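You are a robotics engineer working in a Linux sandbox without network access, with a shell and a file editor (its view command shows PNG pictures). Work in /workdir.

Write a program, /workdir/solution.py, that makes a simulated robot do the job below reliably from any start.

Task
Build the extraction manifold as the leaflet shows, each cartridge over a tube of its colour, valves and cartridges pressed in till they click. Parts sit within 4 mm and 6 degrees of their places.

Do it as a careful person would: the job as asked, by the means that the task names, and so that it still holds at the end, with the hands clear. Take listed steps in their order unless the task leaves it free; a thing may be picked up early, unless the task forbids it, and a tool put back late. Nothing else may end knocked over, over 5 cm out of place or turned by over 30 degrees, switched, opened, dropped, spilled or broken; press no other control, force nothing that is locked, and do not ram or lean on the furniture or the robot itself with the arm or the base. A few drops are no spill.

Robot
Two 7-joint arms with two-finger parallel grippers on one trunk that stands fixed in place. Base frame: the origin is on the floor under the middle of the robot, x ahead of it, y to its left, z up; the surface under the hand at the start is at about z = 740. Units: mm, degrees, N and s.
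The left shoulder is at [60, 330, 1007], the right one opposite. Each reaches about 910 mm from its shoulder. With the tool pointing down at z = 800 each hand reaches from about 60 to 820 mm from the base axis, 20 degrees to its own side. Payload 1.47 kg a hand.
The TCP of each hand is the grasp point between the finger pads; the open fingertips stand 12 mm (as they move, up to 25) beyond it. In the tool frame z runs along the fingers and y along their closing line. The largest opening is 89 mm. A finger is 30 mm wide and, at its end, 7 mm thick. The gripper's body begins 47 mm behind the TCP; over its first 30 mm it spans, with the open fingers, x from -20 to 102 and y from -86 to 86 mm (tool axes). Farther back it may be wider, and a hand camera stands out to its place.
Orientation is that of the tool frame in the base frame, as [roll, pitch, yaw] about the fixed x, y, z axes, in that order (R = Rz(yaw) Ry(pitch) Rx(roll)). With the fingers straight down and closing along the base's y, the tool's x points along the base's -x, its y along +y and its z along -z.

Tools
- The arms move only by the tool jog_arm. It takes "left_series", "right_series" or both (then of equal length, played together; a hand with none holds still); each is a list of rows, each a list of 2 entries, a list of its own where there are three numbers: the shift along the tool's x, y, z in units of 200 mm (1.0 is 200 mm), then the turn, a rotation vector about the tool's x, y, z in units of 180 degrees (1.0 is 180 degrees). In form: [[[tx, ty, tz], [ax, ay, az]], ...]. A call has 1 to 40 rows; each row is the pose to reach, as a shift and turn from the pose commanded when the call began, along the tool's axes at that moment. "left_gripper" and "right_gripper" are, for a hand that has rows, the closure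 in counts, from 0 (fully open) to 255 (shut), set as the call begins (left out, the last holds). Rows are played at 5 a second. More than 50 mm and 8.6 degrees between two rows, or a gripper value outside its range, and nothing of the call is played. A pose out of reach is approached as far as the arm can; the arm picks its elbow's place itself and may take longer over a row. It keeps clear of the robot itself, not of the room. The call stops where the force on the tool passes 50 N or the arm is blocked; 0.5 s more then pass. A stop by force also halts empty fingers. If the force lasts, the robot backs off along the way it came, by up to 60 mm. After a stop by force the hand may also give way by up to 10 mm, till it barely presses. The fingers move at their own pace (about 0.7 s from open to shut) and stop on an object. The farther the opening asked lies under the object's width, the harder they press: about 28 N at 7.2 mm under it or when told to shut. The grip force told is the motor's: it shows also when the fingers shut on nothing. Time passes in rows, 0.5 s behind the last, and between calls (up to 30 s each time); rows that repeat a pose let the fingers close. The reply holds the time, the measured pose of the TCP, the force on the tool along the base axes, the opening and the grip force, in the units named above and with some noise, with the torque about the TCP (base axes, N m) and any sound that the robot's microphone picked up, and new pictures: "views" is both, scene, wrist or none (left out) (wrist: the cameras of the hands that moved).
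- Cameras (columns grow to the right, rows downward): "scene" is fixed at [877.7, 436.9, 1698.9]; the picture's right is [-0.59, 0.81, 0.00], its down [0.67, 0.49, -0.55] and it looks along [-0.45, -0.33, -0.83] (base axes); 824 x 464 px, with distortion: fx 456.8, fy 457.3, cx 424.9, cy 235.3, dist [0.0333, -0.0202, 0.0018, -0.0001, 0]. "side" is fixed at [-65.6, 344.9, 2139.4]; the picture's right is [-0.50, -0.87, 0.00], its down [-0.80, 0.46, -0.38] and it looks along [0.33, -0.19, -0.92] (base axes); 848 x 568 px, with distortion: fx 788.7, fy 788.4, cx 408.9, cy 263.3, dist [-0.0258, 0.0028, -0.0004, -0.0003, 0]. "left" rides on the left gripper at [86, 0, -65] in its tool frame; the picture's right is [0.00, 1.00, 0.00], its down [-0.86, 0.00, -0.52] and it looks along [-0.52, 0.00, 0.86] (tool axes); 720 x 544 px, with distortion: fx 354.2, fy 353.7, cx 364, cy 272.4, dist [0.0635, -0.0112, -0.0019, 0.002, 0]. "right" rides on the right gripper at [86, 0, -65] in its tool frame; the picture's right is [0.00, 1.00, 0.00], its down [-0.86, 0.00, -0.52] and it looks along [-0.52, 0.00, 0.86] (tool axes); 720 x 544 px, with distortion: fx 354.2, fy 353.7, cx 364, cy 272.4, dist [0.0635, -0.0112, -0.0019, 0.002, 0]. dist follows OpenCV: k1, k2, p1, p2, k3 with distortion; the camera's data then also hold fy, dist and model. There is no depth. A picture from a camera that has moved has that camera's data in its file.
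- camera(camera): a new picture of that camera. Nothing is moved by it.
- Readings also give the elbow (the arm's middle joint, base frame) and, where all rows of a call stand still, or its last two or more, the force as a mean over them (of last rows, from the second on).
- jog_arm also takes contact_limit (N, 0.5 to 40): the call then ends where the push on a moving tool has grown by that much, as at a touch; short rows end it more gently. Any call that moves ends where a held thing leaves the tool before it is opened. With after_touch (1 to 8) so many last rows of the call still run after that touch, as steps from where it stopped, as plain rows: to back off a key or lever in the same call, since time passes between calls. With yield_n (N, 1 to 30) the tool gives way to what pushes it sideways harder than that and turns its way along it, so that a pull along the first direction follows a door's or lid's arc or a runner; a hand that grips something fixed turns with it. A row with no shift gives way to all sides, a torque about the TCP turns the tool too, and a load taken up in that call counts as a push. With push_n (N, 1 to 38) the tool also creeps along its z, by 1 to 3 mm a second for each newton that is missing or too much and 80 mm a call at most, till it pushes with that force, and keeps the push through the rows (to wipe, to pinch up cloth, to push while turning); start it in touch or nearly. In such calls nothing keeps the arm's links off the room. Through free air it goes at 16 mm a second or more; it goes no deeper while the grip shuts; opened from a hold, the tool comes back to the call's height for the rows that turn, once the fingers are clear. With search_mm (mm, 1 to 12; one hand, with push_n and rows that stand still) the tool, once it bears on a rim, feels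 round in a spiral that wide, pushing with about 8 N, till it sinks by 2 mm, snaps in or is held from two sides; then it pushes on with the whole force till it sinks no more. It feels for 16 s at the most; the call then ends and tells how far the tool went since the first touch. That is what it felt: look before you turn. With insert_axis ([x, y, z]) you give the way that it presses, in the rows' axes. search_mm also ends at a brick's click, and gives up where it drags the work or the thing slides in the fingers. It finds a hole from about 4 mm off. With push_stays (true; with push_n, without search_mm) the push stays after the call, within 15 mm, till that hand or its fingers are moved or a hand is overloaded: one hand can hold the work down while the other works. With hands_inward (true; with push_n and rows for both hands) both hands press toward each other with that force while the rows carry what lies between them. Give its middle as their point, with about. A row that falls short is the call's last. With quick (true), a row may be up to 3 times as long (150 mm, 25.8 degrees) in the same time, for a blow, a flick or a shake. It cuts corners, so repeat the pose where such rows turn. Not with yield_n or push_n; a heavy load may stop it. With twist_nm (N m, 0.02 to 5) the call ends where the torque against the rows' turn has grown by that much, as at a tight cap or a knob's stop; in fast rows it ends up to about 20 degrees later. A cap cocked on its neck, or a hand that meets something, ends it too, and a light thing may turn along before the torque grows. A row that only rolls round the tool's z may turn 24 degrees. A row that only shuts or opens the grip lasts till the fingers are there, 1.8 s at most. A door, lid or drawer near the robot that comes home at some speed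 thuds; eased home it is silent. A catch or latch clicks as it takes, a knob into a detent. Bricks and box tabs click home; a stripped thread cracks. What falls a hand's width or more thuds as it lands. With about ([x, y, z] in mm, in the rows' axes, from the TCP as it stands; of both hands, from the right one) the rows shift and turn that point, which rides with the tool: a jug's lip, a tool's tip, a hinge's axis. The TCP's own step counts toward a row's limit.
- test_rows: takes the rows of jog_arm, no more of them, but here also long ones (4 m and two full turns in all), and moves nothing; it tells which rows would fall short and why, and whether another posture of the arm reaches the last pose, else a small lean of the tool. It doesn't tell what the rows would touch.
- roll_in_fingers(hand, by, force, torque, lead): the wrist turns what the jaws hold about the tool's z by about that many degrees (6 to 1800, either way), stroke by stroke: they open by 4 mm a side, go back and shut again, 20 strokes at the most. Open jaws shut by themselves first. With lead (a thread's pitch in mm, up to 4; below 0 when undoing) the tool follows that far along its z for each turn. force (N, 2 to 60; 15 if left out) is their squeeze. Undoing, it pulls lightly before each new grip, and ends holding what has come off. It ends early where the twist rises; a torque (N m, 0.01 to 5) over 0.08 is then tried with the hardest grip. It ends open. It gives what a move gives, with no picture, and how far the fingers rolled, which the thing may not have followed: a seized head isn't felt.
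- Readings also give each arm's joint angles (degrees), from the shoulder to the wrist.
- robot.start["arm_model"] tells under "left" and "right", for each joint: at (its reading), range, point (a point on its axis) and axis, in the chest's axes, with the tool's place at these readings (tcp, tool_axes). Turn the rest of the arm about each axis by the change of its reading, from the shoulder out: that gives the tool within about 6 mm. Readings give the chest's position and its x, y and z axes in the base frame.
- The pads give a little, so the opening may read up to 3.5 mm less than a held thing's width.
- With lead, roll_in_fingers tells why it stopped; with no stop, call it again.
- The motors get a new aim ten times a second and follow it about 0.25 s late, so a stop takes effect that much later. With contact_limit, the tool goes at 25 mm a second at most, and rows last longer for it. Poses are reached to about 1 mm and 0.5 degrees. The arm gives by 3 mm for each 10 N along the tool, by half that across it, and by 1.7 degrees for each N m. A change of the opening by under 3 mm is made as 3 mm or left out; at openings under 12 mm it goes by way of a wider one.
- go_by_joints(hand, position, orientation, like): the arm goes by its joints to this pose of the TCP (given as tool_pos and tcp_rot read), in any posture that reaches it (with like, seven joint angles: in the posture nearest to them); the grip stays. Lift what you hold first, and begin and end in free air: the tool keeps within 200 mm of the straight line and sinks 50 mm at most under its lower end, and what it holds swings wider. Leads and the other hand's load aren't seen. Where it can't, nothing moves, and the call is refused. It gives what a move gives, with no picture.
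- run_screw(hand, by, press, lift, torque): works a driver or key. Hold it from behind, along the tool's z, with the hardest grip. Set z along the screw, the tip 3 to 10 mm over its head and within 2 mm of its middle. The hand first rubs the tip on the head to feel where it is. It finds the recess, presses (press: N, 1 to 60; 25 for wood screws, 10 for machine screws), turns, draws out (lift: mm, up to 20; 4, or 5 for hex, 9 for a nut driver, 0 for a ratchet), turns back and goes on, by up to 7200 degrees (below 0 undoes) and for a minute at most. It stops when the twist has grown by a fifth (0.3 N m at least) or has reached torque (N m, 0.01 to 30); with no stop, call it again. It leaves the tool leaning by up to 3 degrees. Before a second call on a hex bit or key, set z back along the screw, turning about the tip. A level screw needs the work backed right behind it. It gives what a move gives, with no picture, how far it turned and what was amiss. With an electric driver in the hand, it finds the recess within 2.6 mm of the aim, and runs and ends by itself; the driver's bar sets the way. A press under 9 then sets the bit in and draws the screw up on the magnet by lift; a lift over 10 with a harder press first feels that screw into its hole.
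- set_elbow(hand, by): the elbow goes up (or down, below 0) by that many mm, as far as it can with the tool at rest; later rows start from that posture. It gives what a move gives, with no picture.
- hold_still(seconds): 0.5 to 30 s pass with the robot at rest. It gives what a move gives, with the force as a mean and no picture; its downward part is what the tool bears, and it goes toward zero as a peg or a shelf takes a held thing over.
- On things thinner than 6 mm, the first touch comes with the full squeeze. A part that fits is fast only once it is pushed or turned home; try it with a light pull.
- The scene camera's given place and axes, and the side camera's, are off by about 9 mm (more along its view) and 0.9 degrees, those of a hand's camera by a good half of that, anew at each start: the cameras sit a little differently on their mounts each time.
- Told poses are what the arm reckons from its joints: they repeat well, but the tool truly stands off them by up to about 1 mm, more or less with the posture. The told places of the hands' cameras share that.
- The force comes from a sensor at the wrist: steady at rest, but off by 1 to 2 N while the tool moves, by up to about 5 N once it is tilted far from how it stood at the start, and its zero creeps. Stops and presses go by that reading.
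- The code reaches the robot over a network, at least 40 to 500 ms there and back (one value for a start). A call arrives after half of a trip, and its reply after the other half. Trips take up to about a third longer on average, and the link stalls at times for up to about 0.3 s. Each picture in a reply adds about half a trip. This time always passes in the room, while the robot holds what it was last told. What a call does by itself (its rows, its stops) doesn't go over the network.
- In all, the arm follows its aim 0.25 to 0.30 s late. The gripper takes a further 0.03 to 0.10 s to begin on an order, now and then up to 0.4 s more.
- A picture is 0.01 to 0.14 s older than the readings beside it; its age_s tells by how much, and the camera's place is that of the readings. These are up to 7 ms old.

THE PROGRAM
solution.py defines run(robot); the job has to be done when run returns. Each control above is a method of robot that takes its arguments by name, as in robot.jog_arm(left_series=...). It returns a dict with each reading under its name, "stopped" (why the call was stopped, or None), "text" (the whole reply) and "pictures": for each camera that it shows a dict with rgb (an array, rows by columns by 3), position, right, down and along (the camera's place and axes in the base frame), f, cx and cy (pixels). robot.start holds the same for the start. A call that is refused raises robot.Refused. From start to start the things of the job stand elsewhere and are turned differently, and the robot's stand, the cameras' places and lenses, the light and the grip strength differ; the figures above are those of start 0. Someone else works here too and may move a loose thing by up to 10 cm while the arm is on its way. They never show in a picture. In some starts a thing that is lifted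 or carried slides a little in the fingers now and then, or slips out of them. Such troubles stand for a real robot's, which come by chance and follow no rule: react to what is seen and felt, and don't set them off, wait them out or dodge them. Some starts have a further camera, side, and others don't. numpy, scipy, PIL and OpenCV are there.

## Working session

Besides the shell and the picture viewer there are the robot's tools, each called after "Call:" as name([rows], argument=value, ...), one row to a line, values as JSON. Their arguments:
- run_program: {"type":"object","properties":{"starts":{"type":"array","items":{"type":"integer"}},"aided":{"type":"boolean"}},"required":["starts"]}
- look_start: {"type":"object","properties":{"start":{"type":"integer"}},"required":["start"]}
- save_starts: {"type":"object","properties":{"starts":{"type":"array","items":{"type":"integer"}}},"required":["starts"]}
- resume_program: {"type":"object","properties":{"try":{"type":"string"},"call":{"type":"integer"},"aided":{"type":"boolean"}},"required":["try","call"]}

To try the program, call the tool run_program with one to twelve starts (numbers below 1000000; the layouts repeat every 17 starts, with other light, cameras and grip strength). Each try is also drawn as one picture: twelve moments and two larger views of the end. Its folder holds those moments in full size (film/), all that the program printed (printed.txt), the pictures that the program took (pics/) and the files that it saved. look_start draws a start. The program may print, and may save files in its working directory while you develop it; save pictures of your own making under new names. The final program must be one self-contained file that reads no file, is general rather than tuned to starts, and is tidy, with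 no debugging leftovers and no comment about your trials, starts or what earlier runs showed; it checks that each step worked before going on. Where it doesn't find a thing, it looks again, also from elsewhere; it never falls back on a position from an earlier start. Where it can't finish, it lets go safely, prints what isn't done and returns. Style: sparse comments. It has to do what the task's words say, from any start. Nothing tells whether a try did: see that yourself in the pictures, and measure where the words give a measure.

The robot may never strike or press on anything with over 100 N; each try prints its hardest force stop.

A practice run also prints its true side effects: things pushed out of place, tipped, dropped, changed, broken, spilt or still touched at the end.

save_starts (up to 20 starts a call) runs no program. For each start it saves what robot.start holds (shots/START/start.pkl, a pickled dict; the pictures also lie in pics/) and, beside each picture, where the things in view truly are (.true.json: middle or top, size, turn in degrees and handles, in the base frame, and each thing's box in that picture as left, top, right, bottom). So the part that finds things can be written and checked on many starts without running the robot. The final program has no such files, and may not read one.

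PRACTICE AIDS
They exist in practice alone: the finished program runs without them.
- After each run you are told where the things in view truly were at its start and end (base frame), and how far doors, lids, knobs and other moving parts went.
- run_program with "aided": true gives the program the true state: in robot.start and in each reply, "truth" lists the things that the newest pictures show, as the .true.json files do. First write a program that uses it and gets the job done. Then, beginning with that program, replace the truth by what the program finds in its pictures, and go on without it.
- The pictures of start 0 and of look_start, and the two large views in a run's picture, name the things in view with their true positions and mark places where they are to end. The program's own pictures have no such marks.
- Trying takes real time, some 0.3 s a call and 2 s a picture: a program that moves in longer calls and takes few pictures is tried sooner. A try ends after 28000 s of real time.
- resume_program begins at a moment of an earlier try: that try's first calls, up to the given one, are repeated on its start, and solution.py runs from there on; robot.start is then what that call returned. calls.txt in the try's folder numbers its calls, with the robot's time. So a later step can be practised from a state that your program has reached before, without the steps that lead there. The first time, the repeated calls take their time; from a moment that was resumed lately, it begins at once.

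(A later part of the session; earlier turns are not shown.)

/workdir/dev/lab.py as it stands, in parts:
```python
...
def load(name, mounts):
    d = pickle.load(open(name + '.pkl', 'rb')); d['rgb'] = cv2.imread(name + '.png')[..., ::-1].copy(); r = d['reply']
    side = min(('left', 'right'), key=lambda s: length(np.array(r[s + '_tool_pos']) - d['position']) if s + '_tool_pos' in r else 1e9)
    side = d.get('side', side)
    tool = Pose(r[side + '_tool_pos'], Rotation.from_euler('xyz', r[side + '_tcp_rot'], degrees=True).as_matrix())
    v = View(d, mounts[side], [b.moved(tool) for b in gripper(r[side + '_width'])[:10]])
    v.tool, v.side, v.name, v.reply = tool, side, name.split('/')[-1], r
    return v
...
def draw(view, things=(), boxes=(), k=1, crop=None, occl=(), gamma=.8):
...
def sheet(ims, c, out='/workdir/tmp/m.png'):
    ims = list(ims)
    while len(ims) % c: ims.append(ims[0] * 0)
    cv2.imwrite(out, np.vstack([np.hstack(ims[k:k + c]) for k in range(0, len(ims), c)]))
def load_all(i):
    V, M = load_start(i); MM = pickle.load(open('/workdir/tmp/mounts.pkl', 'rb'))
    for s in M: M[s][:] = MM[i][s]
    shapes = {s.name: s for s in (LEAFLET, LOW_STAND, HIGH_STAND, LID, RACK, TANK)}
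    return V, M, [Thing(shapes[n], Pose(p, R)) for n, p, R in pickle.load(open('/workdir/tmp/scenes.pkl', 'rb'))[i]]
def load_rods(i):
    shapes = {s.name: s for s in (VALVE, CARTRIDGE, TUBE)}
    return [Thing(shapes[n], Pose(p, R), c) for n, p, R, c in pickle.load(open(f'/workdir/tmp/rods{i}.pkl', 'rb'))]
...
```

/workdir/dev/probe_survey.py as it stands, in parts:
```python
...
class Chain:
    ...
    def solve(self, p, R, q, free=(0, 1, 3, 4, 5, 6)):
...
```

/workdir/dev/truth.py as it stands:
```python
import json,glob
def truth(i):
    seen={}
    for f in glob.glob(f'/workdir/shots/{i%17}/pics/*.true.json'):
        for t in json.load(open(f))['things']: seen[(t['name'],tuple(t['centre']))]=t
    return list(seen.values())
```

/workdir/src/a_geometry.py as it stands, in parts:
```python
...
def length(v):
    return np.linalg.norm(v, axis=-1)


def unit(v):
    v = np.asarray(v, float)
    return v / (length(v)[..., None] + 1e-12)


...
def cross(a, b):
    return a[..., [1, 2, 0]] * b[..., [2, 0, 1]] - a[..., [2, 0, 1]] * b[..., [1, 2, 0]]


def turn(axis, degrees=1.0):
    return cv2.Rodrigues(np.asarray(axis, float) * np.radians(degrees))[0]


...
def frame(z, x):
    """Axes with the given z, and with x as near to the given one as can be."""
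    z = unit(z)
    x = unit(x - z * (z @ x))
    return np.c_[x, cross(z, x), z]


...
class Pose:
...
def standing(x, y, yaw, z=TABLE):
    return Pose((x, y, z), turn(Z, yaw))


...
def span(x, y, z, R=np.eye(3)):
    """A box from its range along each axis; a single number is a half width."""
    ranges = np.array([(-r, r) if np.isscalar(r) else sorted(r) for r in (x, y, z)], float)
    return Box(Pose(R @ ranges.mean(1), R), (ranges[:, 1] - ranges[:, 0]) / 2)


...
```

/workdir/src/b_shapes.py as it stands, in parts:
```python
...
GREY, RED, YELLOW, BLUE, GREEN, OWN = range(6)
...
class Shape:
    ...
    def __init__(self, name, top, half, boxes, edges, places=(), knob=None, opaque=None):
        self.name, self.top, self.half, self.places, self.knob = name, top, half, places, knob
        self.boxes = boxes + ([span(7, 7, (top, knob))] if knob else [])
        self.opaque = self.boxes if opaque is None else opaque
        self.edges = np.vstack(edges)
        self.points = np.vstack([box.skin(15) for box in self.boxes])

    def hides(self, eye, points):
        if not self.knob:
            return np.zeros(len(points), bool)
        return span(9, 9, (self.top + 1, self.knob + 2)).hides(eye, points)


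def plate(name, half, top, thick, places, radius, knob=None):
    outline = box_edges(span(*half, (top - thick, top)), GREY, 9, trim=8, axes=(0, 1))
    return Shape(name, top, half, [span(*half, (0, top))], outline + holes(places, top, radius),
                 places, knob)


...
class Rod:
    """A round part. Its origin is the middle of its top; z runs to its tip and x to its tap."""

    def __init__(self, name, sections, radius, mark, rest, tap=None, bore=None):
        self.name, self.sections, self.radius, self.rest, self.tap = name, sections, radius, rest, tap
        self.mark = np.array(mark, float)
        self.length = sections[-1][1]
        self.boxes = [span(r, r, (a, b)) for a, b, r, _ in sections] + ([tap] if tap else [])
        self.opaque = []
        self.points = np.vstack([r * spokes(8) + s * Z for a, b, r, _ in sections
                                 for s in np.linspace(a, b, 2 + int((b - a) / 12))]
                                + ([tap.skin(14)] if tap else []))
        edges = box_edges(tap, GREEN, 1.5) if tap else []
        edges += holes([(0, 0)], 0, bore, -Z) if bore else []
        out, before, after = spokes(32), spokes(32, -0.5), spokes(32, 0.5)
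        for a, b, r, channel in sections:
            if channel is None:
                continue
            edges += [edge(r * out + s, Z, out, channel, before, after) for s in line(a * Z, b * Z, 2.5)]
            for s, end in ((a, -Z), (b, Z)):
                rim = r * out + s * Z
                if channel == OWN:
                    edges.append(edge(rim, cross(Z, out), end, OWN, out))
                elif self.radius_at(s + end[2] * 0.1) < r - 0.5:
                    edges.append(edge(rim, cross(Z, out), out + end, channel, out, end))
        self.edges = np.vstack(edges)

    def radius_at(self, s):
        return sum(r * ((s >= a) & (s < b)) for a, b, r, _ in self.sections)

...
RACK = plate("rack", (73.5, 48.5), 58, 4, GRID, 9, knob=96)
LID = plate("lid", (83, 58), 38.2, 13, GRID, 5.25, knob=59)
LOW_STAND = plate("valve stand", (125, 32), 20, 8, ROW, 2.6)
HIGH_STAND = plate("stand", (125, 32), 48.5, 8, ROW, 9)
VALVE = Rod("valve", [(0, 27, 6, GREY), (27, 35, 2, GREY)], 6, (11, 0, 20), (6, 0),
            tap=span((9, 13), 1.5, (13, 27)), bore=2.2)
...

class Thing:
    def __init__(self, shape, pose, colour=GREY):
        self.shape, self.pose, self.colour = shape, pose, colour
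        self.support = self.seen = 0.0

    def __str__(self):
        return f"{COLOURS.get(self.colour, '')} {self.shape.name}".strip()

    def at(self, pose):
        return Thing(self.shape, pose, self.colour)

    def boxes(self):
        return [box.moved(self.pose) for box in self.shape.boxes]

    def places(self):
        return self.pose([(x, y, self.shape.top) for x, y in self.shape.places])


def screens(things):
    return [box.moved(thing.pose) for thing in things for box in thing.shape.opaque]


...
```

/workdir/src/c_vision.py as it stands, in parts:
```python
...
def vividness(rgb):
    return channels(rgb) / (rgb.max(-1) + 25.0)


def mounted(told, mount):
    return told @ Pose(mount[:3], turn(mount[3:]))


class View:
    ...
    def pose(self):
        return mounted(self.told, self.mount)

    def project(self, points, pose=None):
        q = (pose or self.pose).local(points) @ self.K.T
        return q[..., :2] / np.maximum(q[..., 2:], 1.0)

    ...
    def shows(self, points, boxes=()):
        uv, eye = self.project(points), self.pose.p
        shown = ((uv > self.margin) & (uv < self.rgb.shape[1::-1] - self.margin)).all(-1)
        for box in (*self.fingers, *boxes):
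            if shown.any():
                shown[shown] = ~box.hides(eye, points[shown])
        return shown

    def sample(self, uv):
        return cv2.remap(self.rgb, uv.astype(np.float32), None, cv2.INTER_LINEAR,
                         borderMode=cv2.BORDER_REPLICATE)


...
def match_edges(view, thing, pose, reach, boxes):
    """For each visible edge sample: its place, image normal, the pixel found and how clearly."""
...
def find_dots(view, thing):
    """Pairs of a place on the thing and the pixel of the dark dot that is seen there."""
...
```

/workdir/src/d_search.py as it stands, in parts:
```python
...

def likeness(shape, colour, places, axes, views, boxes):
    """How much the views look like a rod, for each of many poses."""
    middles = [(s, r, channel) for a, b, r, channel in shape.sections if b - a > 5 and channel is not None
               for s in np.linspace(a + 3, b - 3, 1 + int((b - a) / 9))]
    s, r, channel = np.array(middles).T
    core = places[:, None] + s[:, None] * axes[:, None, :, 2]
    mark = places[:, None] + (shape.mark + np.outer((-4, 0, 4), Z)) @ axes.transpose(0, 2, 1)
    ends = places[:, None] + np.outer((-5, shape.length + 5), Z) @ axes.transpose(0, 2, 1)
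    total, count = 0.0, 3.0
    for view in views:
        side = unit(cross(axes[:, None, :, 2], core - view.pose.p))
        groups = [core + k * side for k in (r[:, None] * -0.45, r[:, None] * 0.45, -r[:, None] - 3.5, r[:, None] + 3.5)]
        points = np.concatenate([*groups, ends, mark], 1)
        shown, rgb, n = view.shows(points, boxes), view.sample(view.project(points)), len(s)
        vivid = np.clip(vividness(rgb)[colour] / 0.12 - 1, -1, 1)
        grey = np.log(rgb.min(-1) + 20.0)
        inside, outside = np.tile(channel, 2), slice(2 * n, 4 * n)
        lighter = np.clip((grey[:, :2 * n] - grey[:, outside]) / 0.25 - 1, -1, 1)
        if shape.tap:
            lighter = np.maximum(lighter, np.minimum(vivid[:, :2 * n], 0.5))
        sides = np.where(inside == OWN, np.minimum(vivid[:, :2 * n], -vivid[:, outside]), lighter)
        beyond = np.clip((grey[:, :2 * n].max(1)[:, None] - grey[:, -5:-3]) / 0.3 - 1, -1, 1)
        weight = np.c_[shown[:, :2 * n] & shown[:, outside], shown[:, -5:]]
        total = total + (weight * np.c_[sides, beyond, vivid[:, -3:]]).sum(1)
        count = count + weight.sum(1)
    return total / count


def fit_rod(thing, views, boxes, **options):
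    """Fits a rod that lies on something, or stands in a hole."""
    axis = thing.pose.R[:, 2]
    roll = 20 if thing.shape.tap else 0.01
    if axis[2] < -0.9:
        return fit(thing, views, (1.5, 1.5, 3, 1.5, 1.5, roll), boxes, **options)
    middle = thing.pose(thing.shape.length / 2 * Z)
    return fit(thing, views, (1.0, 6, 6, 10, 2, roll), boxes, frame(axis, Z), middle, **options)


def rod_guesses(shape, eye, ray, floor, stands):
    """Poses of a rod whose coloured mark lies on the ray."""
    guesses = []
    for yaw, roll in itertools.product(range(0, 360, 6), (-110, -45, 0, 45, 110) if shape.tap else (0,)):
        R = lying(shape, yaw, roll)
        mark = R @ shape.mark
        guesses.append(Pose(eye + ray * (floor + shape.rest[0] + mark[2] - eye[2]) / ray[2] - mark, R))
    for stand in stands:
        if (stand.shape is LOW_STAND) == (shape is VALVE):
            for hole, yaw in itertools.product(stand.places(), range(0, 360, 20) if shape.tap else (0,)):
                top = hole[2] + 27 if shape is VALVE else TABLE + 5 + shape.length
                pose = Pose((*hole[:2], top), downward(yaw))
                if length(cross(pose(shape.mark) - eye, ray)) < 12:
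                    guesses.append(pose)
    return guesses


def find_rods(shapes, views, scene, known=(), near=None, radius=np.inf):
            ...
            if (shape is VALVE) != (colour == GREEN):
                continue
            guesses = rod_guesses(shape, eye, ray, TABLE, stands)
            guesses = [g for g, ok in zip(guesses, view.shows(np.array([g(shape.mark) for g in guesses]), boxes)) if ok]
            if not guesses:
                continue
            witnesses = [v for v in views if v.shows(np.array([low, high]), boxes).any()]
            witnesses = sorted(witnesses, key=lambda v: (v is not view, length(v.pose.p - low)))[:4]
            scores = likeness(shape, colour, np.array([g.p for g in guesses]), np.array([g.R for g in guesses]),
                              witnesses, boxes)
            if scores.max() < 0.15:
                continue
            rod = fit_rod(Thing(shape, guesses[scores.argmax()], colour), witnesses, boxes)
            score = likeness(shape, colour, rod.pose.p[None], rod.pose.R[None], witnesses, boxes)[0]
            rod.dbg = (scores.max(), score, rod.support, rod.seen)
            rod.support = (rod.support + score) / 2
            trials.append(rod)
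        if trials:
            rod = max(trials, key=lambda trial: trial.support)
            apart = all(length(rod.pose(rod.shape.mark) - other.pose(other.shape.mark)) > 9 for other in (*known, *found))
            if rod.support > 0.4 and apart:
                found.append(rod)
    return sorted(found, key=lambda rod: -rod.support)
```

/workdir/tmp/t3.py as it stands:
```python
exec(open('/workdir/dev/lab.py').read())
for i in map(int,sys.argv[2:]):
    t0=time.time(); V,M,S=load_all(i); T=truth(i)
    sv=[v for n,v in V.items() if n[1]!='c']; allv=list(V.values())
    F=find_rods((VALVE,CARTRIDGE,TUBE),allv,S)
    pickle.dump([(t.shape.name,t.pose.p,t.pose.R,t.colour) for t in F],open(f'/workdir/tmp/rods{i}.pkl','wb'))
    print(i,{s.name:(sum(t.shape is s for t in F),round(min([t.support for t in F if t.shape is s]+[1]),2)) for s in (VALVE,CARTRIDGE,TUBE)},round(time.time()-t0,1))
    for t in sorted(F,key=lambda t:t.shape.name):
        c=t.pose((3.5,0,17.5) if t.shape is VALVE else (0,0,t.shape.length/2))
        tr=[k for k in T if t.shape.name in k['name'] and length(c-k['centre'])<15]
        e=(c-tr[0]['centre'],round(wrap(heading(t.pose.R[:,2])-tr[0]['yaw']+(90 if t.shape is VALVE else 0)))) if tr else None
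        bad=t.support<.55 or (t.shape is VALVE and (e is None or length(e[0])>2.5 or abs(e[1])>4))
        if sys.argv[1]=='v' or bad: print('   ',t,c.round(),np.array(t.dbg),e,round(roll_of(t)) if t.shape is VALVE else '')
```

```bash
cd /workdir; cat > tmp/t4.py <<'E'
exec(open('/workdir/dev/lab.py').read())
V,M,S=load_all(0); F=load_rods(0); B=screens(S)
ex=[load('runs/005_start0/'+n,M) for n in ('v1','v2','v3','c1','c2','c3','tube_pick')]+[load('runs/006_start0/v_open',M),load('runs/010_start0/c_above',M)]
views=list(V.values())+ex
ims=[]
def best(t,n):
    c=t.pose(t.shape.mark)
    return sorted([v for v in views if v.shows(c[None],B)[0]],key=lambda v:length(v.pose.p-c))[:n]
for t in [F[k] for k in range(len(F))]:
    c=t.pose(t.shape.length/2*Z)
    if not any(length(c[:2]-q)<20 for q in [(266,-121),(257,-48),(555,11),(509,-168),(438,-270)]): continue
    vs=best(t,5); t2=fit_rod(t,vs,B); print(t,c,t2.pose.p-t.pose.p,t2.support)
    for v in vs:
        d=length(v.pose.p-c); k=300/((t.shape.length+25)*354/d)
        ims.append(draw(v,[t2],k=k,crop=(c,300),occl=B))
    while len(ims)%5: ims.append(ims[0]*0)
sheet(ims,5)
E
python tmp/t4.py
```

```text
valve [ 267.5  -119.42  746.71] [0.08 0.13 0.1 ] 0.7793822632804984
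valve [ 437.72 -272.49  746.58] [-0.23  1.13  0.85] 0.8231997557401906
yellow cartridge [256.53 -47.58 749.36] [ 0.06  0.18 -0.31] 0.7520291424092466
valve [ 508.93 -170.85  746.33] [-0.44 -0.13  0.51] 0.5654244216587242
yellow tube [554.75  10.73 788.35] [-0.18 -0.66  0.46] 0.7414377368413708
```

View /workdir/tmp/m.png

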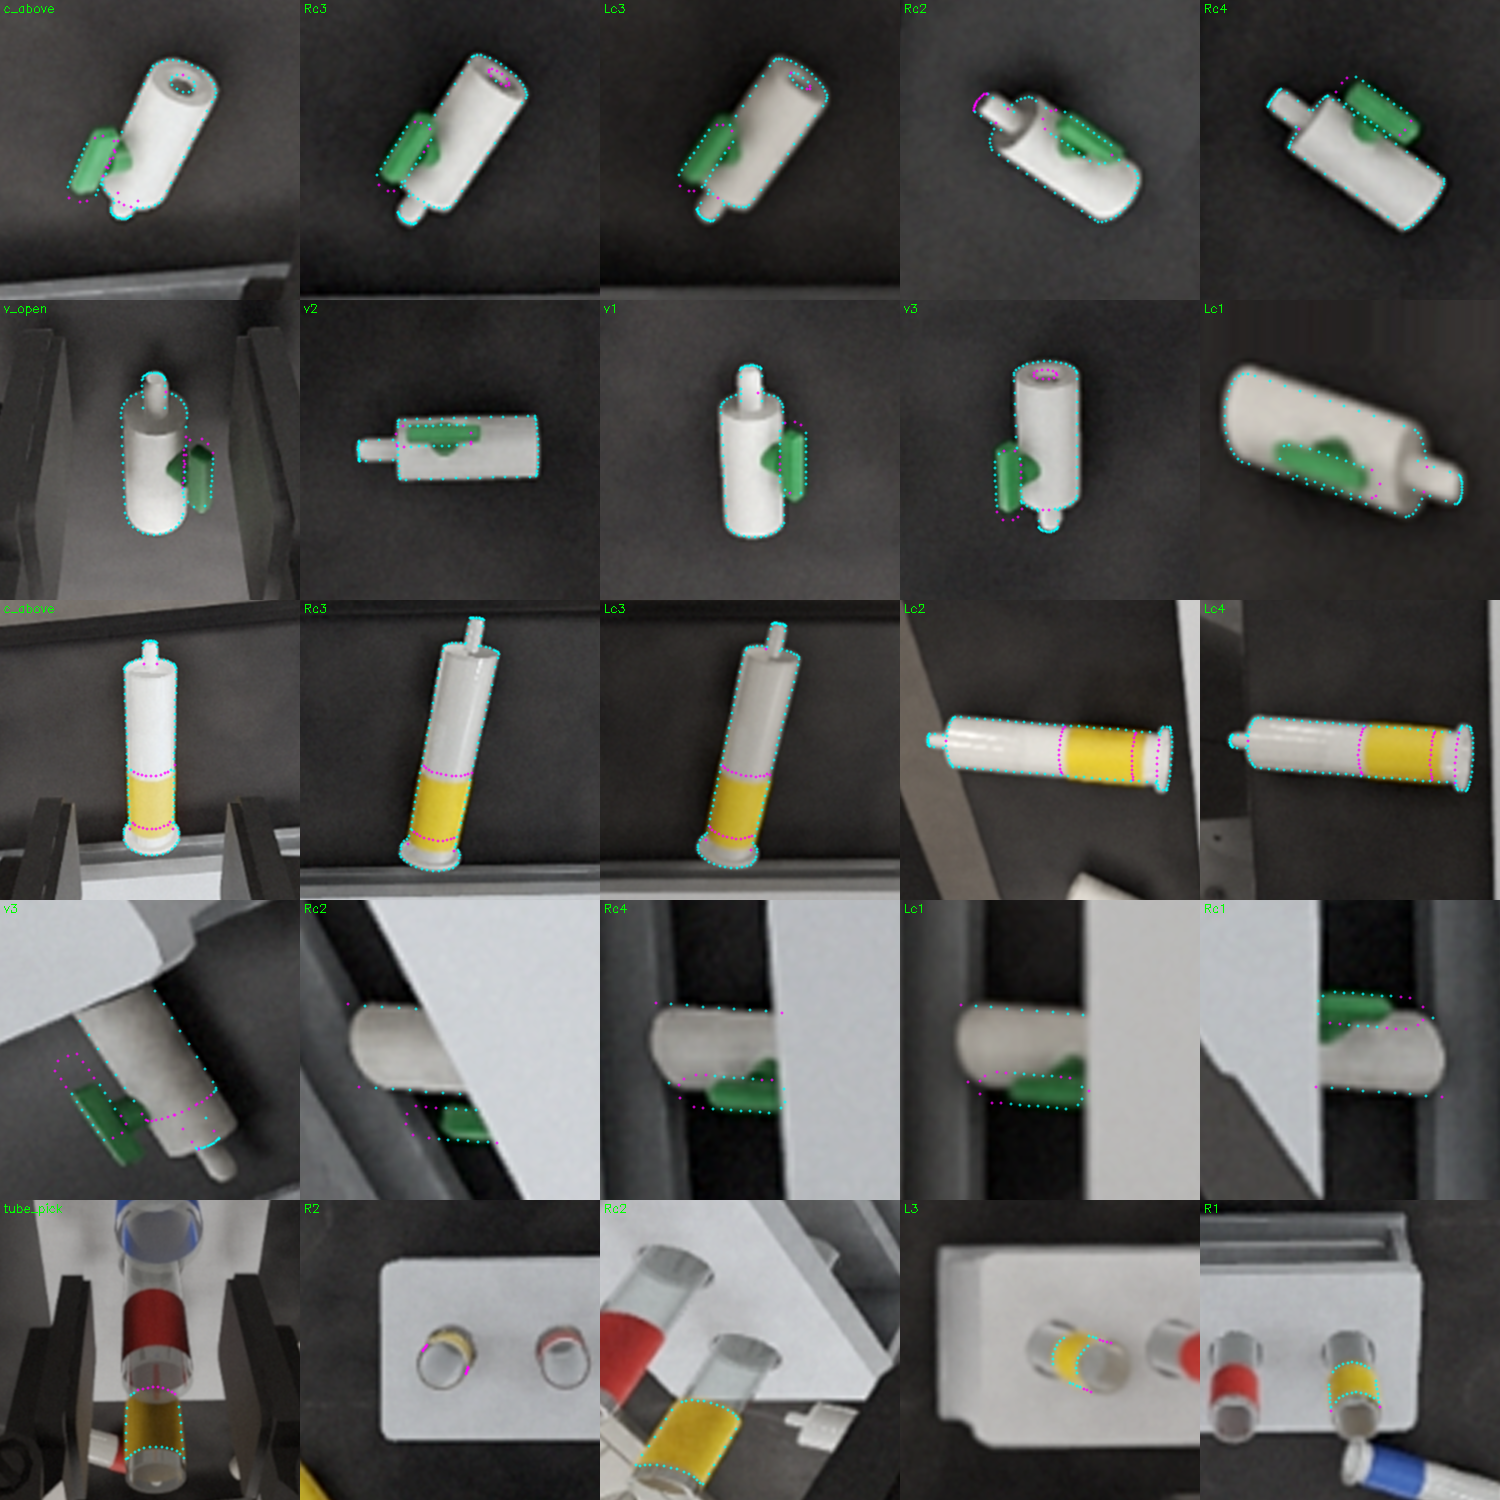

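```bash
cd /workdir; for i in 1 2 3 5 6 8 9 10; do echo $i; done | xargs -P2 -n4 python tmp/t3.py q > tmp/o.txt; grep -v '^ ' tmp/o.txt | sed 's/np.float64//g'
cat > tmp/t5.py <<'E'
exec(open('/workdir/dev/lab.py').read())
from scipy.optimize import minimize
data=[]
for i in (0,1,2,3,5,6,8,9,10):
    V,M,S=load_all(i); F=load_rods(i); B=screens(S)
    for t in F:
        c=t.pose(t.shape.mark); vs=[v for v in V.values() if length(v.pose.p-c)<330 and v.shows(t.pose(t.shape.points),B if t.shape is not TUBE else []).all()]
        if len(vs)>=3: data.append((t,vs[:5],B))
def valve(d): return Rod("valve",[(0,d[0],d[1],GREY),(d[0],d[2],d[3],GREY)],6,(11,0,20),(6,0),tap=span((d[4],d[5]),d[6],(d[7],d[8])),bore=d[9])
def cart(d): return Rod("cartridge",[(0,d[0],d[1],GREY),(d[0],d[2],d[3],GREY),(d[2],d[4],d[5],OWN),(d[4],d[6],d[3],GREY),(d[6],d[7],d[8],GREY)],7.8,(0,0,21),(9.8,1.8))
def tube(d): return Rod("tube",[(0,4,8,None),(4,d[0],d[1],OWN),(d[0],85,8,None)],8,(0,0,13),(8,0))
for name,make,d in (('valve',valve,[27,6,34.5,2,9,13,1.5,11.5,25.3,2.2]),('cartridge',cart,[2,10,7,7.8,31,7.9,66,74,2]),('tube',tube,[22,8])):
    d=np.array(d,float); D=[x for x in data if x[0].shape.name==name][:22]
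    for it in range(4):
        sh=make(d); rows=sh.edges; J=[]; E=[]; zs=[]
        dd=[]
        for k in range(len(d)):
            e=d.copy(); e[k]+=1e-3; r2=make(e).edges
            if r2.shape!=rows.shape: e[k]-=2e-3; r2=make(e).edges; dd.append(-(r2-rows)[:,:3]/1e-3)
            else: dd.append((r2-rows)[:,:3]/1e-3)
        dd=np.array(dd); idx={tuple(r[:3]):n for n,r in enumerate(rows)}
        for n,(t,vs,B) in enumerate(D):
            t=fit_rod(Thing(sh,t.pose,t.colour),vs,B,reaches=(2.5,1.5,1)); D[n]=(t,vs,B); zs.append((t.pose.p[2],t.pose.R[2,2],t.support))
            for v in vs:
                m=match_edges(v,t,t.pose,1.2,B)
                if m is None: continue
                loc,nor,tar,cl,px=m; ii=[idx[tuple(p)] for p in loc]; uv=v.project(t.pose(loc))
                err=dot(nor,uv-tar); w=np.sqrt(cl)/(1+(err/.7)**2)
                j=np.stack([dot(nor,v.project(t.pose(loc+.01*dd[k][ii]))-uv)/.01 for k in range(len(d))]+[np.ones(len(ii))],1)
                J.append(j*w[:,None]); E.append(err*w)
        J=np.vstack(J); E=np.concatenate(E); s=np.linalg.solve(J.T@J+np.eye(len(d)+1),-J.T@E); d+=1.3*s[:-1]
        print(name,len(D),d,'bloom',round(s[-1],2),np.median(zs,0))
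E
python tmp/t5.py
```

```text
6 {'valve': (6, (0.8)), 'cartridge': (5, (0.5)), 'tube': (3, (0.41))} 3.6
8 {'valve': (6, (0.72)), 'cartridge': (5, (0.63)), 'tube': (3, (0.45))} 3.1
9 {'valve': (6, (0.85)), 'cartridge': (6, (0.51)), 'tube': (2, (0.49))} 3.7
10 {'valve': (6, (0.51)), 'cartridge': (4, (0.56)), 'tube': (3, (0.49))} 3.7
1 {'valve': (6, (0.79)), 'cartridge': (6, (0.47)), 'tube': (1, (0.59))} 3.6
2 {'valve': (6, (0.78)), 'cartridge': (6, (0.58)), 'tube': (3, (0.52))} 3.6
3 {'valve': (8, (0.65)), 'cartridge': (5, (0.59)), 'tube': (5, (0.44))} 3.7
5 {'valve': (6, (0.51)), 'cartridge': (6, (0.58)), 'tube': (1, (0.5))} 3.5
valve 22 [26.93  5.96 34.52  1.91  9.17 12.95  1.38 11.52 25.04  2.29] bloom 0.16 [747.07   0.01   0.84]
valve 22 [26.85  5.91 34.52  1.82  9.3  12.89  1.27 11.53 24.87  2.41] bloom 0.19 [747.06   0.01   0.87]
valve 22 [26.77  5.86 34.52  1.72  9.41 12.84  1.19 11.54 24.74  2.58] bloom 0.22 [747.12   0.01   0.85]
valve 22 [26.7   5.82 34.51  1.63  9.5  12.8   1.14 11.56 24.64  2.85] bloom 0.25 [747.18   0.01   0.86]
cartridge 13 [ 2.35  9.93  6.7   7.88 30.72  8.08 66.24 74.07  2.01] bloom -0.04 [750.46  -0.03   0.74]
cartridge 13 [ 2.55  9.91  6.49  7.93 30.43  8.18 66.38 74.11  2.03] bloom -0.06 [750.61  -0.03   0.8 ]
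cartridge 13 [ 2.64  9.9   6.41  7.98 30.31  8.23 66.44 74.15  2.04] bloom -0.08 [750.56  -0.03   0.88]
cartridge 13 [ 2.69  9.9   6.36  8.02 30.26  8.27 66.46 74.18  2.07] bloom -0.1 [750.54  -0.03   0.9 ]
tube 1 [22.    8.38] bloom -0.33 [747.81  -0.01   0.41]
tube 1 [22.    8.44] bloom -0.16 [747.29  -0.     0.44]
tube 1 [22.    8.49] bloom -0.18 [747.16  -0.     0.43]
tube 1 [22.    8.53] bloom -0.2 [747.11  -0.     0.43]
```

```bash
cd /workdir; python - <<'E'
import re
s=open('src/b_shapes.py').read()
a=s.index('VALVE = Rod'); b=s.index('class Thing')
s=s[:a]+'''VALVE = Rod("valve", [(0, 27, 6, GREY), (27, 34.6, 1.9, GREY)], (6, 0),
            tap=span((9.2, 13), 1.4, (11.5, 25)), bore=2.3)
CARTRIDGE = Rod("cartridge", [(0, 2.5, 9.9, GREY), (2.5, 6.5, 7.9, GREY), (6.5, 30.4, 8.15, OWN),
                              (30.4, 66.3, 7.9, GREY), (66.3, 74.1, 2, GREY)], (9.8, 1.7))
TUBE = Rod("tube", [(0, 4, 8, None), (4, 22, 8.3, OWN), (22, 85, 8, None)], (8, 0))


'''+s[b:]
s=s.replace('''    def __init__(self, name, sections, radius, mark, rest, tap=None, bore=None):
        self.name, self.sections, self.radius, self.rest, self.tap = name, sections, radius, rest, tap
        self.mark = np.array(mark, float)
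        self.length = sections[-1][1]
''','''    def __init__(self, name, sections, rest, tap=None, bore=None):
        self.name, self.sections, self.rest, self.tap = name, sections, rest, tap
        self.length = sections[-1][1]
        self.radius = self.radius_at(self.length / 2)
        mark = tap or next(span(r, r, (a, b)) for a, b, r, channel in sections if channel == OWN)
        self.mark, self.mark_half = mark.pose.p, mark.half
''')
open('src/b_shapes.py','w').write(s)
s=open('src/d_search.py').read()
a=s.index('def likeness'); b=s.index('def fit_rod')
s=s[:a]+'''def likeness(shape, colour, poses, views, boxes):
    """How much the views look like the rod, for each of the poses."""
    places, axes = np.array([pose.p for pose in poses])[:, None], np.array([pose.R for pose in poses])
    axis = axes[:, None, :, 2]
    s, r, channel = np.array([(s, r, channel) for a, b, r, channel in shape.sections if b - a > 5 and channel is not None
                              for s in np.linspace(a + 2.5, b - 2.5, 1 + int((b - a) / 8))]).T
    core, r, n = places + s[:, None] * axis, r[:, None], 2 * len(s)
    half = shape.mark_half[2]
    mark = places + (shape.mark + np.outer((2 - half, 0, half - 2, -half - 2.5, half + 2.5), Z)) @ axes.transpose(0, 2, 1)
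    ends = places + np.array([[-5], [shape.length + 5]]) * axis
    total, count = 0.0, 3.0
    for view in views:
        side = unit(cross(axis, mark[:, 1:2] - view.pose.p))
        facing = mark + shape.mark_half[1] * cross(axis, side)
        points = np.concatenate([core + k * side for k in (-0.45 * r, 0.45 * r, -r - 3.5, r + 3.5)] + [ends, facing], 1)
        shown, rgb = view.shows(points, boxes), view.sample(view.project(points))
        shown[:, -5:] &= ~shape.hides_mark(((view.pose.p - places) @ axes)[:, 0])[:, None]
        vivid = np.clip(vividness(rgb)[colour] / 0.12 - 1, -1, 1)
        grey = np.log(rgb.min(-1) + 20.0)
        lighter = np.clip((grey[:, :n] - grey[:, n:2 * n]) / 0.25 - 1, -1, 1)
        if shape.tap:
            lighter = np.maximum(lighter, np.minimum(vivid[:, :n], 0.5))
        sides = np.where(np.tile(channel, 2) == OWN, np.minimum(vivid[:, :n], -vivid[:, n:2 * n]), lighter)
        beyond = np.clip((grey[:, :n].max(1)[:, None] - grey[:, -7:-5]) / 0.3 - 1, -1, 1)
        band = np.c_[vivid[:, -5:-2], np.minimum(-vivid[:, -2:], vivid[:, -5:-2].max(1)[:, None])]
        weight = np.c_[shown[:, :n] & shown[:, n:2 * n], shown[:, -7:-5] * (shape is not TUBE), 1.5 * shown[:, -5:]]
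        total = total + (weight * np.c_[sides, beyond, band]).sum(1)
        count = count + weight.sum(1)
    return total / count


'''+s[b:]
a=s.index('            scores = likeness(shape'); b=s.index('        if trials:')
s=s[:a]+'''            scores = likeness(shape, colour, guesses, witnesses, boxes)
            if scores.max() > 0.1:
                trials.append(settle(Thing(shape, guesses[scores.argmax()], colour), witnesses, boxes))
'''+s[b:]
s=s.replace('def rod_guesses','''def settle(rod, views, boxes):
    """Searches closely around a guess and fits it; the support also tells how like the rod it looks."""
    if rod.pose.R[2, 2] > -0.9:
        middle, axes = rod.pose(rod.shape.length / 2 * Z), frame(Z, rod.pose.R[:, 2])
        poses = [Pose(middle + axes @ (along, aside, 0), turn(Z, yaw)) @ (rod.pose + -middle)
                 for along, aside, yaw in itertools.product(range(-10, 11, 2), (-3, 0, 3), (-7, 0, 7))]
        scores = likeness(rod.shape, rod.colour, poses, views, boxes)
        good = scores > scores.max() - 0.03
        rod = rod.at(Pose(np.mean([pose.p for pose, ok in zip(poses, good) if ok], 0),
                          Rotation.from_matrix([pose.R for pose, ok in zip(poses, good) if ok]).mean().as_matrix()))
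    rod = fit_rod(rod, views, boxes, reaches=(4, 2.5, 1.5, 1))
    score = likeness(rod.shape, rod.colour, [rod.pose], views, boxes)[0]
    rod.dbg = (score, rod.support, rod.seen)
    rod.support = (rod.support + score) / 2
    return rod


def rod_guesses''')
open('src/d_search.py','w').write(s)
s=open('src/b_shapes.py').read()
s=s.replace('''    def hides(self, eye, points):
        way =''','''    def hides_mark(self, eyes):
        return (eyes[:, 0] < -0.8 * length(eyes[:, :2])) & bool(self.tap)

    def hides(self, eye, points):
        way =''')
s=s.replace('LOW_STAND = plate("valve stand", (125, 32), 20, 8','LOW_STAND = plate("valve stand", (125, 32), 19.3, 8').replace('(125, 32), 48.5, 8','(125, 32), 48, 8')
open('src/b_shapes.py','w').write(s)
E
cat > tmp/t6.py <<'E'
exec(open('/workdir/dev/lab.py').read())
# relative height of stand dots against lid rings, left camera
res=[]
for i in range(0,17,2):
    V,M,S=load_all(i); things=[t for t in S if t.shape in (LOW_STAND,LID)]
    sg=[(v,k,*map(np.array,zip(*p))) for v in V.values() if v.side=='left' for k,t in enumerate(things) for p in [find_dots(v,t)] if len(p)>=3]
    def err(x):
        P=[standing(*q[:3],TABLE+q[3]) for q in x[6:].reshape(-1,4)]
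        return np.vstack([v.project(P[k](l),mounted(v.told,x[:6]))-uv for v,k,l,uv in sg]).ravel()
    r=least_squares(err,np.r_[M['left'],np.ravel([(*t.pose.p[:2],t.pose.yaw,0) for t in things])],loss='soft_l1',f_scale=.7)
    res.append([r.x[9]+things[0].shape.top,r.x[13]+things[1].shape.top,np.std(r.fun)])
print(np.array(res)); print(np.mean(res,0))
E
python tmp/t6.py
```

```text
[[20.77 38.27  0.18]
 [20.63 39.27  0.23]
 [19.83 38.32  0.19]
 [20.45 37.97  0.15]
 [20.15 38.13  0.15]
 [19.05 35.81  0.22]
 [20.02 37.93  0.15]
 [20.56 37.26  0.19]
 [20.31 36.89  0.17]]
[20.2  37.76  0.18]
```

```bash
cd /workdir; sed -i 's/(125, 32), 19.3, 8/(125, 32), 20, 8/; s/(83, 58), 38.2, 13/(83, 58), 38, 13/' src/b_shapes.py; sed -i 's/np.float64//' tmp/t3.py; sed -i 's/round(min(\[t.support for t in F if t.shape is s\]+\[1\]),2)/round(float(min([t.support for t in F if t.shape is s]+[1])),2)/' tmp/t3.py; seq 0 16 | xargs -P2 -n9 python tmp/t3.py q
```

```text
9 {'valve': (6, 0.6), 'cartridge': (6, 0.74), 'tube': (7, 0.42)} 3.7
    red tube [555.  19. 789.] [  0.31   0.78 118.  ] (array([ 0.39, -1.  ,  2.39]), -43) 
    red tube [556. -61. 790.] [ 0.31  0.76 92.  ] (array([ 0.57, -0.83,  3.36]), -36) 
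    yellow tube [555.  59. 789.] [ 0.24  0.75 98.  ] (array([ 0.49, -0.54,  2.18]), -32) 
    yellow tube [ 439. -247.  748.] [ 0.54  0.3  22.  ] None 
    valve [ 258. -160.  745.] [  0.87   0.94 388.  ] (array([ 0.31, -1.04,  0.18]), 179) 112
    valve [ 392. -106.  746.] [  0.86   0.86 363.  ] (array([ 0.61, -1.28,  0.58]), -178) -106
    valve [580. 180. 745.] [  0.78   0.93 398.  ] (array([ 1.22, -0.48,  0.14]), 180) 109
    valve [252. -99. 745.] [  0.7   0.5 397. ] (array([ 0.85, -3.96, -0.13]), 179) 107
10 {'valve': (6, 0.76), 'cartridge': (6, 0.73), 'tube': (6, 0.49)} 3.7
    yellow tube [606.  61. 789.] [  0.25   0.75 104.  ] (array([0.92, 0.64, 1.64]), 172) 
    red tube [605.  20. 789.] [  0.24   0.74 113.  ] (array([ 0.35, -0.24,  2.19]), -159) 
    valve [670. -22. 745.] [  0.83   0.92 290.  ] (array([-0.09, -0.32,  0.47]), 180) 111
    valve [325. 101. 745.] [  0.84   0.87 375.  ] (array([ 0.25,  1.36, -0.47]), 179) 110
    valve [385. 216. 745.] [  0.81   0.88 353.  ] (array([ 0.09,  1.33, -0.11]), 180) 111
    valve [ 446. -216.  745.] [  0.6    0.92 187.  ] (array([ 0.15, -1.3 ,  0.02]), 179) 110
11 {'valve': (6, 0.81), 'cartridge': (6, 0.42), 'tube': (6, 0.45)} 7.4
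    red cartridge [507. 107. 749.] [  0.34   0.5  423.  ] None 
    red tube [586. 120. 789.] [  0.29   0.76 118.  ] (array([0.94, 0.32, 1.87]), -54) 
    yellow tube [586.   0. 790.] [  0.25   0.79 117.  ] (array([0.46, 0.48, 2.94]), 24) 
    yellow tube [586. 160. 789.] [  0.18   0.78 118.  ] (array([0.62, 0.44, 1.78]), -51) 
    red tube [586.  41. 790.] [  0.22   0.72 110.  ] (array([0.32, 0.53, 2.84]), 9) 
    blue tube [587.  80. 789.] [ 0.25  0.64 90.  ] (array([0.8 , 0.15, 1.62]), -93) 
    valve [305. 208. 747.] [  0.87   0.9  351.  ] (array([-0.63, -1.08,  2.01]), 179) 109
    valve [258. -71. 746.] [  0.91   0.71 408.  ] (array([-0.19, -0.07,  0.78]), 179) 112
12 {'valve': (6, 0.76), 'cartridge': (6, 0.63), 'tube': (6, 0.61)} 3.9
    valve [ 373. -274.  745.] [  0.94   0.86 398.  ] (array([-0.88,  0.11,  0.32]), 180) 109
    valve [ 474. -323.  745.] [  0.94   0.84 288.  ] (array([-0.74, -1.15, -0.17]), 179) 110
    valve [472. -33. 745.] [  0.85   0.8  279.  ] (array([-0.57,  0.91,  0.09]), 180) 109
    valve [443.  37. 745.] [  0.67   0.84 171.  ] (array([-0.06,  1.84, -0.34]), 180) 109
13 {'valve': (6, 0.73), 'cartridge': (4, 0.83), 'tube': (8, 0.48)} 3.7
    red tube [504. -88. 748.] [ 0.2   0.77 58.  ] None 
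    valve [ 269. -248.  745.] [  0.92   0.92 384.  ] (array([-0.3 ,  0.38,  0.09]), 179) 111
    valve [ 644. -120.  746.] [  0.84   0.9  363.  ] (array([0.27, 0.61, 1.05]), 179) 109
14 {'valve': (6, 0.81), 'cartridge': (6, 0.68), 'tube': (6, 0.53)} 4.5
    yellow tube [655.   9. 790.] [  0.26   0.82 115.  ] (array([ 0.46, -1.1 ,  2.56]), -113) 
    red tube [655. -31. 790.] [  0.3    0.76 116.  ] (array([ 0.22, -0.85,  3.12]), 90) 
    valve [ 484. -155.  745.] [  0.89   0.85 345.  ] (array([ 0.7 , -0.66, -0.21]), 179) 112
    valve [357.  47. 746.] [  0.82   0.81 336.  ] (array([ 0.49, -0.57,  0.95]), 180) 112
    valve [393.  97. 745.] [  0.76   0.85 220.  ] (array([ 1.23,  0.43, -0.39]), 179) 111
15 {'valve': (6, 0.76), 'cartridge': (6, 0.43), 'tube': (6, 0.53)} 6.3
    red cartridge [ 546. -203.  749.] [  0.38   0.47 392.  ] None 
    red tube [606. -61. 791.] [  0.33   0.77 116.  ] (array([ 0.53, -0.77,  3.86]), -85) 
    yellow tube [606.  61. 789.] [  0.25   0.82 104.  ] (array([1.07, 0.63, 1.82]), -38) 
    valve [300. -77. 745.] [  0.88   0.94 375.  ] (array([ 0.49, -0.69,  0.01]), 180) 112
    valve [675. 262. 746.] [  0.84   0.95 290.  ] (array([ 1.01, -0.05,  0.9 ]), 179) 107
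    valve [366. 186. 745.] [  0.67   0.85 173.  ] (array([ 0.94, -0.89,  0.28]), -180) 106
16 {'valve': (6, 0.82), 'cartridge': (6, 0.47), 'tube': (6, 0.49)} 3.9
    yellow cartridge [ 496. -120.  784.] [  0.31   0.63 302.  ] None 
    yellow tube [605. -40. 789.] [  0.32   0.74 120.  ] (array([0.19, 0.17, 2.2 ]), -38) 
    blue tube [ 605. -120.  789.] [ 0.32  0.65 98.  ] (array([0.39, 0.11, 2.29]), -49) 
    valve [317.  -9. 745.] [  0.93   0.86 380.  ] (array([-0.25,  0.55,  0.27]), 179) 110
    valve [ 307. -187.  745.] [  0.91   0.85 375.  ] (array([-0.17, -0.35,  0.28]), 180) 110
    valve [ 429. -173.  745.] [  0.79   0.85 378.  ] (array([-0.11, -0.83,  0.2 ]), 178) 107
0 {'valve': (6, 0.73), 'cartridge': (6, 0.69), 'tube': (6, 0.55)} 8.0
1 {'valve': (6, 0.83), 'cartridge': (5, 0.67), 'tube': (7, 0.43)} 4.0
    blue tube [ 587. -223.  790.] [  0.38   0.7  118.  ] (array([ 1.11, -0.21,  2.53]), -145) 
    yellow tube [ 587. -183.  790.] [  0.34   0.7  130.  ] (array([1.09, 0.21, 2.73]), -126) 
    blue tube [ 587. -101.  790.] [ 0.31  0.67 91.  ] (array([1.32, 1.64, 2.79]), -43) 
    yellow tube [586. -23. 790.] [  0.22   0.64 118.  ] (array([0.1 , 0.44, 3.36]), -119) 
2 {'valve': (6, 0.77), 'cartridge': (6, 0.69), 'tube': (6, 0.44)} 3.6
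    blue tube [ 536. -131.  789.] [  0.34   0.75 127.  ] (array([-0.12,  0.74,  1.73]), -26) 
    yellow tube [536.  69. 789.] [  0.36   0.65 104.  ] (array([0.53, 1.07, 2.01]), -39) 
    red tube [535.  28. 789.] [  0.31   0.69 114.  ] (array([0.37, 0.11, 2.2 ]), -72) 
    yellow tube [535. -91. 789.] [  0.32   0.67 124.  ] (array([-0.65,  1.09,  2.38]), -105) 
    blue tube [536. -12. 789.] [  0.27   0.62 106.  ] (array([ 1.09, -0.11,  1.98]), -78) 
    valve [ 653. -147.  745.] [  0.82   0.93 393.  ] (array([ 0.27, -0.4 ,  0.12]), 179) 107
    valve [260. -67. 744.] [  0.93   0.77 374.  ] (array([-0.29,  0.58, -0.67]), 179) 110
    valve [ 352. -223.  745.] [  0.72   0.81 211.  ] (array([ 0.38,  0.82, -0.08]), 179) 109
3 {'valve': (6, 0.57), 'cartridge': (6, 0.7), 'tube': (6, 0.53)} 3.7
    yellow tube [604. -14. 790.] [  0.24   0.83 119.  ] (array([ 0.16, -0.36,  2.6 ]), -65) 
    valve [ 415. -267.  746.] [  0.93   0.89 325.  ] (array([-0.4 , -0.24,  0.85]), 180) 110
4 {'valve': (7, 0.88), 'cartridge': (6, 0.48), 'tube': (6, 0.48)} 4.0
    yellow cartridge [ 505. -237.  749.] [  0.43   0.52 291.  ] None 
    blue tube [587.   6. 789.] [  0.33   0.75 119.  ] (array([-0.26,  0.1 ,  1.65]), -116) 
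    yellow tube [585. -73. 789.] [  0.33   0.75 124.  ] (array([-0.31,  1.15,  2.39]), -1) 
    yellow tube [589.  86. 789.] [  0.33   0.71 104.  ] (array([0.22, 0.42, 1.98]), -36) 
    red tube [585. -34. 789.] [  0.23   0.77 117.  ] (array([-0.51,  0.24,  2.  ]), -113) 
    red tube [588.  46. 789.] [ 0.24  0.72 99.  ] (array([-0.11, -0.13,  2.14]), -77) 
    valve [ 431. -211.  745.] [  0.88   0.88 164.  ] (array([ 1.37, -5.03, -2.87]), 1) -113
5 {'valve': (6, 0.51), 'cartridge': (6, 0.67), 'tube': (6, 0.54)} 3.9
    yellow tube [683. 106. 789.] [  0.31   0.78 117.  ] (array([0.95, 0.16, 1.88]), -11) 
    valve [684. 204. 745.] [  0.81   0.91 289.  ] (array([ 0.96, -0.09, -0.13]), 179) 107
    valve [351. -88. 746.] [  0.9    0.82 399.  ] (array([ 0.23, -0.67,  0.56]), 180) 106
    valve [440. 169. 745.] [  0.86   0.82 271.  ] (array([0.06, 0.33, 0.49]), 180) 111
    valve [ 478. -100.  748.] [  0.65   0.42 387.  ] (array([0.76, 1.25, 1.93]), -176) -53
    valve [479.  40. 750.] [  0.66   0.35 373.  ] (array([ 0.18, -0.67,  1.73]), -165) -38
6 {'valve': (6, 0.74), 'cartridge': (6, 0.59), 'tube': (6, 0.44)} 4.0
    red tube [660. -13. 789.] [  0.35   0.7  117.  ] (array([-0.58,  1.21,  1.7 ]), -68) 
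    blue tube [ 677. -172.  789.] [  0.44   0.53 128.  ] (array([-2.35,  1.48,  1.89]), -20) 
    yellow tube [656.  27. 789.] [  0.31   0.57 116.  ] (array([-1.42,  0.53,  2.2 ]), -26) 
    valve [ 683. -288.  749.] [  0.86   0.85 374.  ] (array([-2.19,  1.61,  1.37]), 0) 46
    valve [ 354. -136.  745.] [  0.94   0.75 386.  ] (array([-1.73,  0.58, -0.09]), 180) 110
    valve [ 586. -259.  745.] [  0.88   0.73 231.  ] (array([-0.79,  0.88, -0.08]), 180) 104
7 {'valve': (6, 0.77), 'cartridge': (6, 0.72), 'tube': (7, 0.43)} 4.6
    yellow tube [630.  15. 790.] [  0.25   0.8  114.  ] (array([-0.85, -0.29,  3.17]), -111) 
    blue tube [ 555. -253.  748.] [ 0.53  0.32 62.  ] None 
    valve [463. 311. 750.] [  0.79   0.89 392.  ] (array([-1.42, -0.66,  1.97]), 0) 45
    valve [ 479. -151.  745.] [  0.81   0.73 368.  ] (array([ 0.67,  0.62, -0.41]), 178) 117
8 {'valve': (6, 0.64), 'cartridge': (6, 0.81), 'tube': (6, 0.53)} 3.7
    red tube [ 649. -152.  790.] [  0.23   0.83 112.  ] (array([0.3 , 0.54, 2.91]), -35) 
    valve [356.  32. 746.] [  0.93   0.9  261.  ] (array([-0.57,  0.73,  0.73]), 179) 110
    valve [ 391. -159.  746.] [  0.9    0.88 369.  ] (array([-0.4 ,  0.43,  0.87]), 179) 110
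    valve [429.  34. 746.] [  0.74   0.85 335.  ] (array([-0.3 ,  0.74,  0.52]), 179) 109
```

```bash
cd /workdir; sed -i 's/\[(0, 4, 8, None), (4, 22, 8.3, OWN), (22, 85, 8, None)\]/[(0, 2, 8, None), (2, 20, 8.3, OWN), (20, 85, 8, None)]/' src/b_shapes.py; cat > tmp/t7.py <<'E'
exec(open('/workdir/dev/lab.py').read())
ims=[]
for a in sys.argv[1:]:
    i,x,y=map(int,a.split(',')); V,M,S=load_all(i); F=load_rods(i); B=screens(S); c=np.array([x,y,748.])
    vs=sorted([v for v in V.values() if v.shows(c+np.array([[0,0,0],[10,0,0],[-10,0,0],[0,10,0],[0,-10,0]]),B).any()],key=lambda v:length(v.pose.p-c))[:7]
    for v in vs: ims.append(draw(v,[t for t in F if length(t.pose.p-c)<80],k=220/(110*354/length(v.pose.p-c)),crop=(c,220),occl=B))
    while len(ims)%7: ims.append(ims[0]*0)
sheet(ims,7)
E
python tmp/t7.py 1,500,65 13,492,-138 13,440,-290 4,430,-206 5,479,41 11,507,107 15,546,-203
```

```text
(no output)
```

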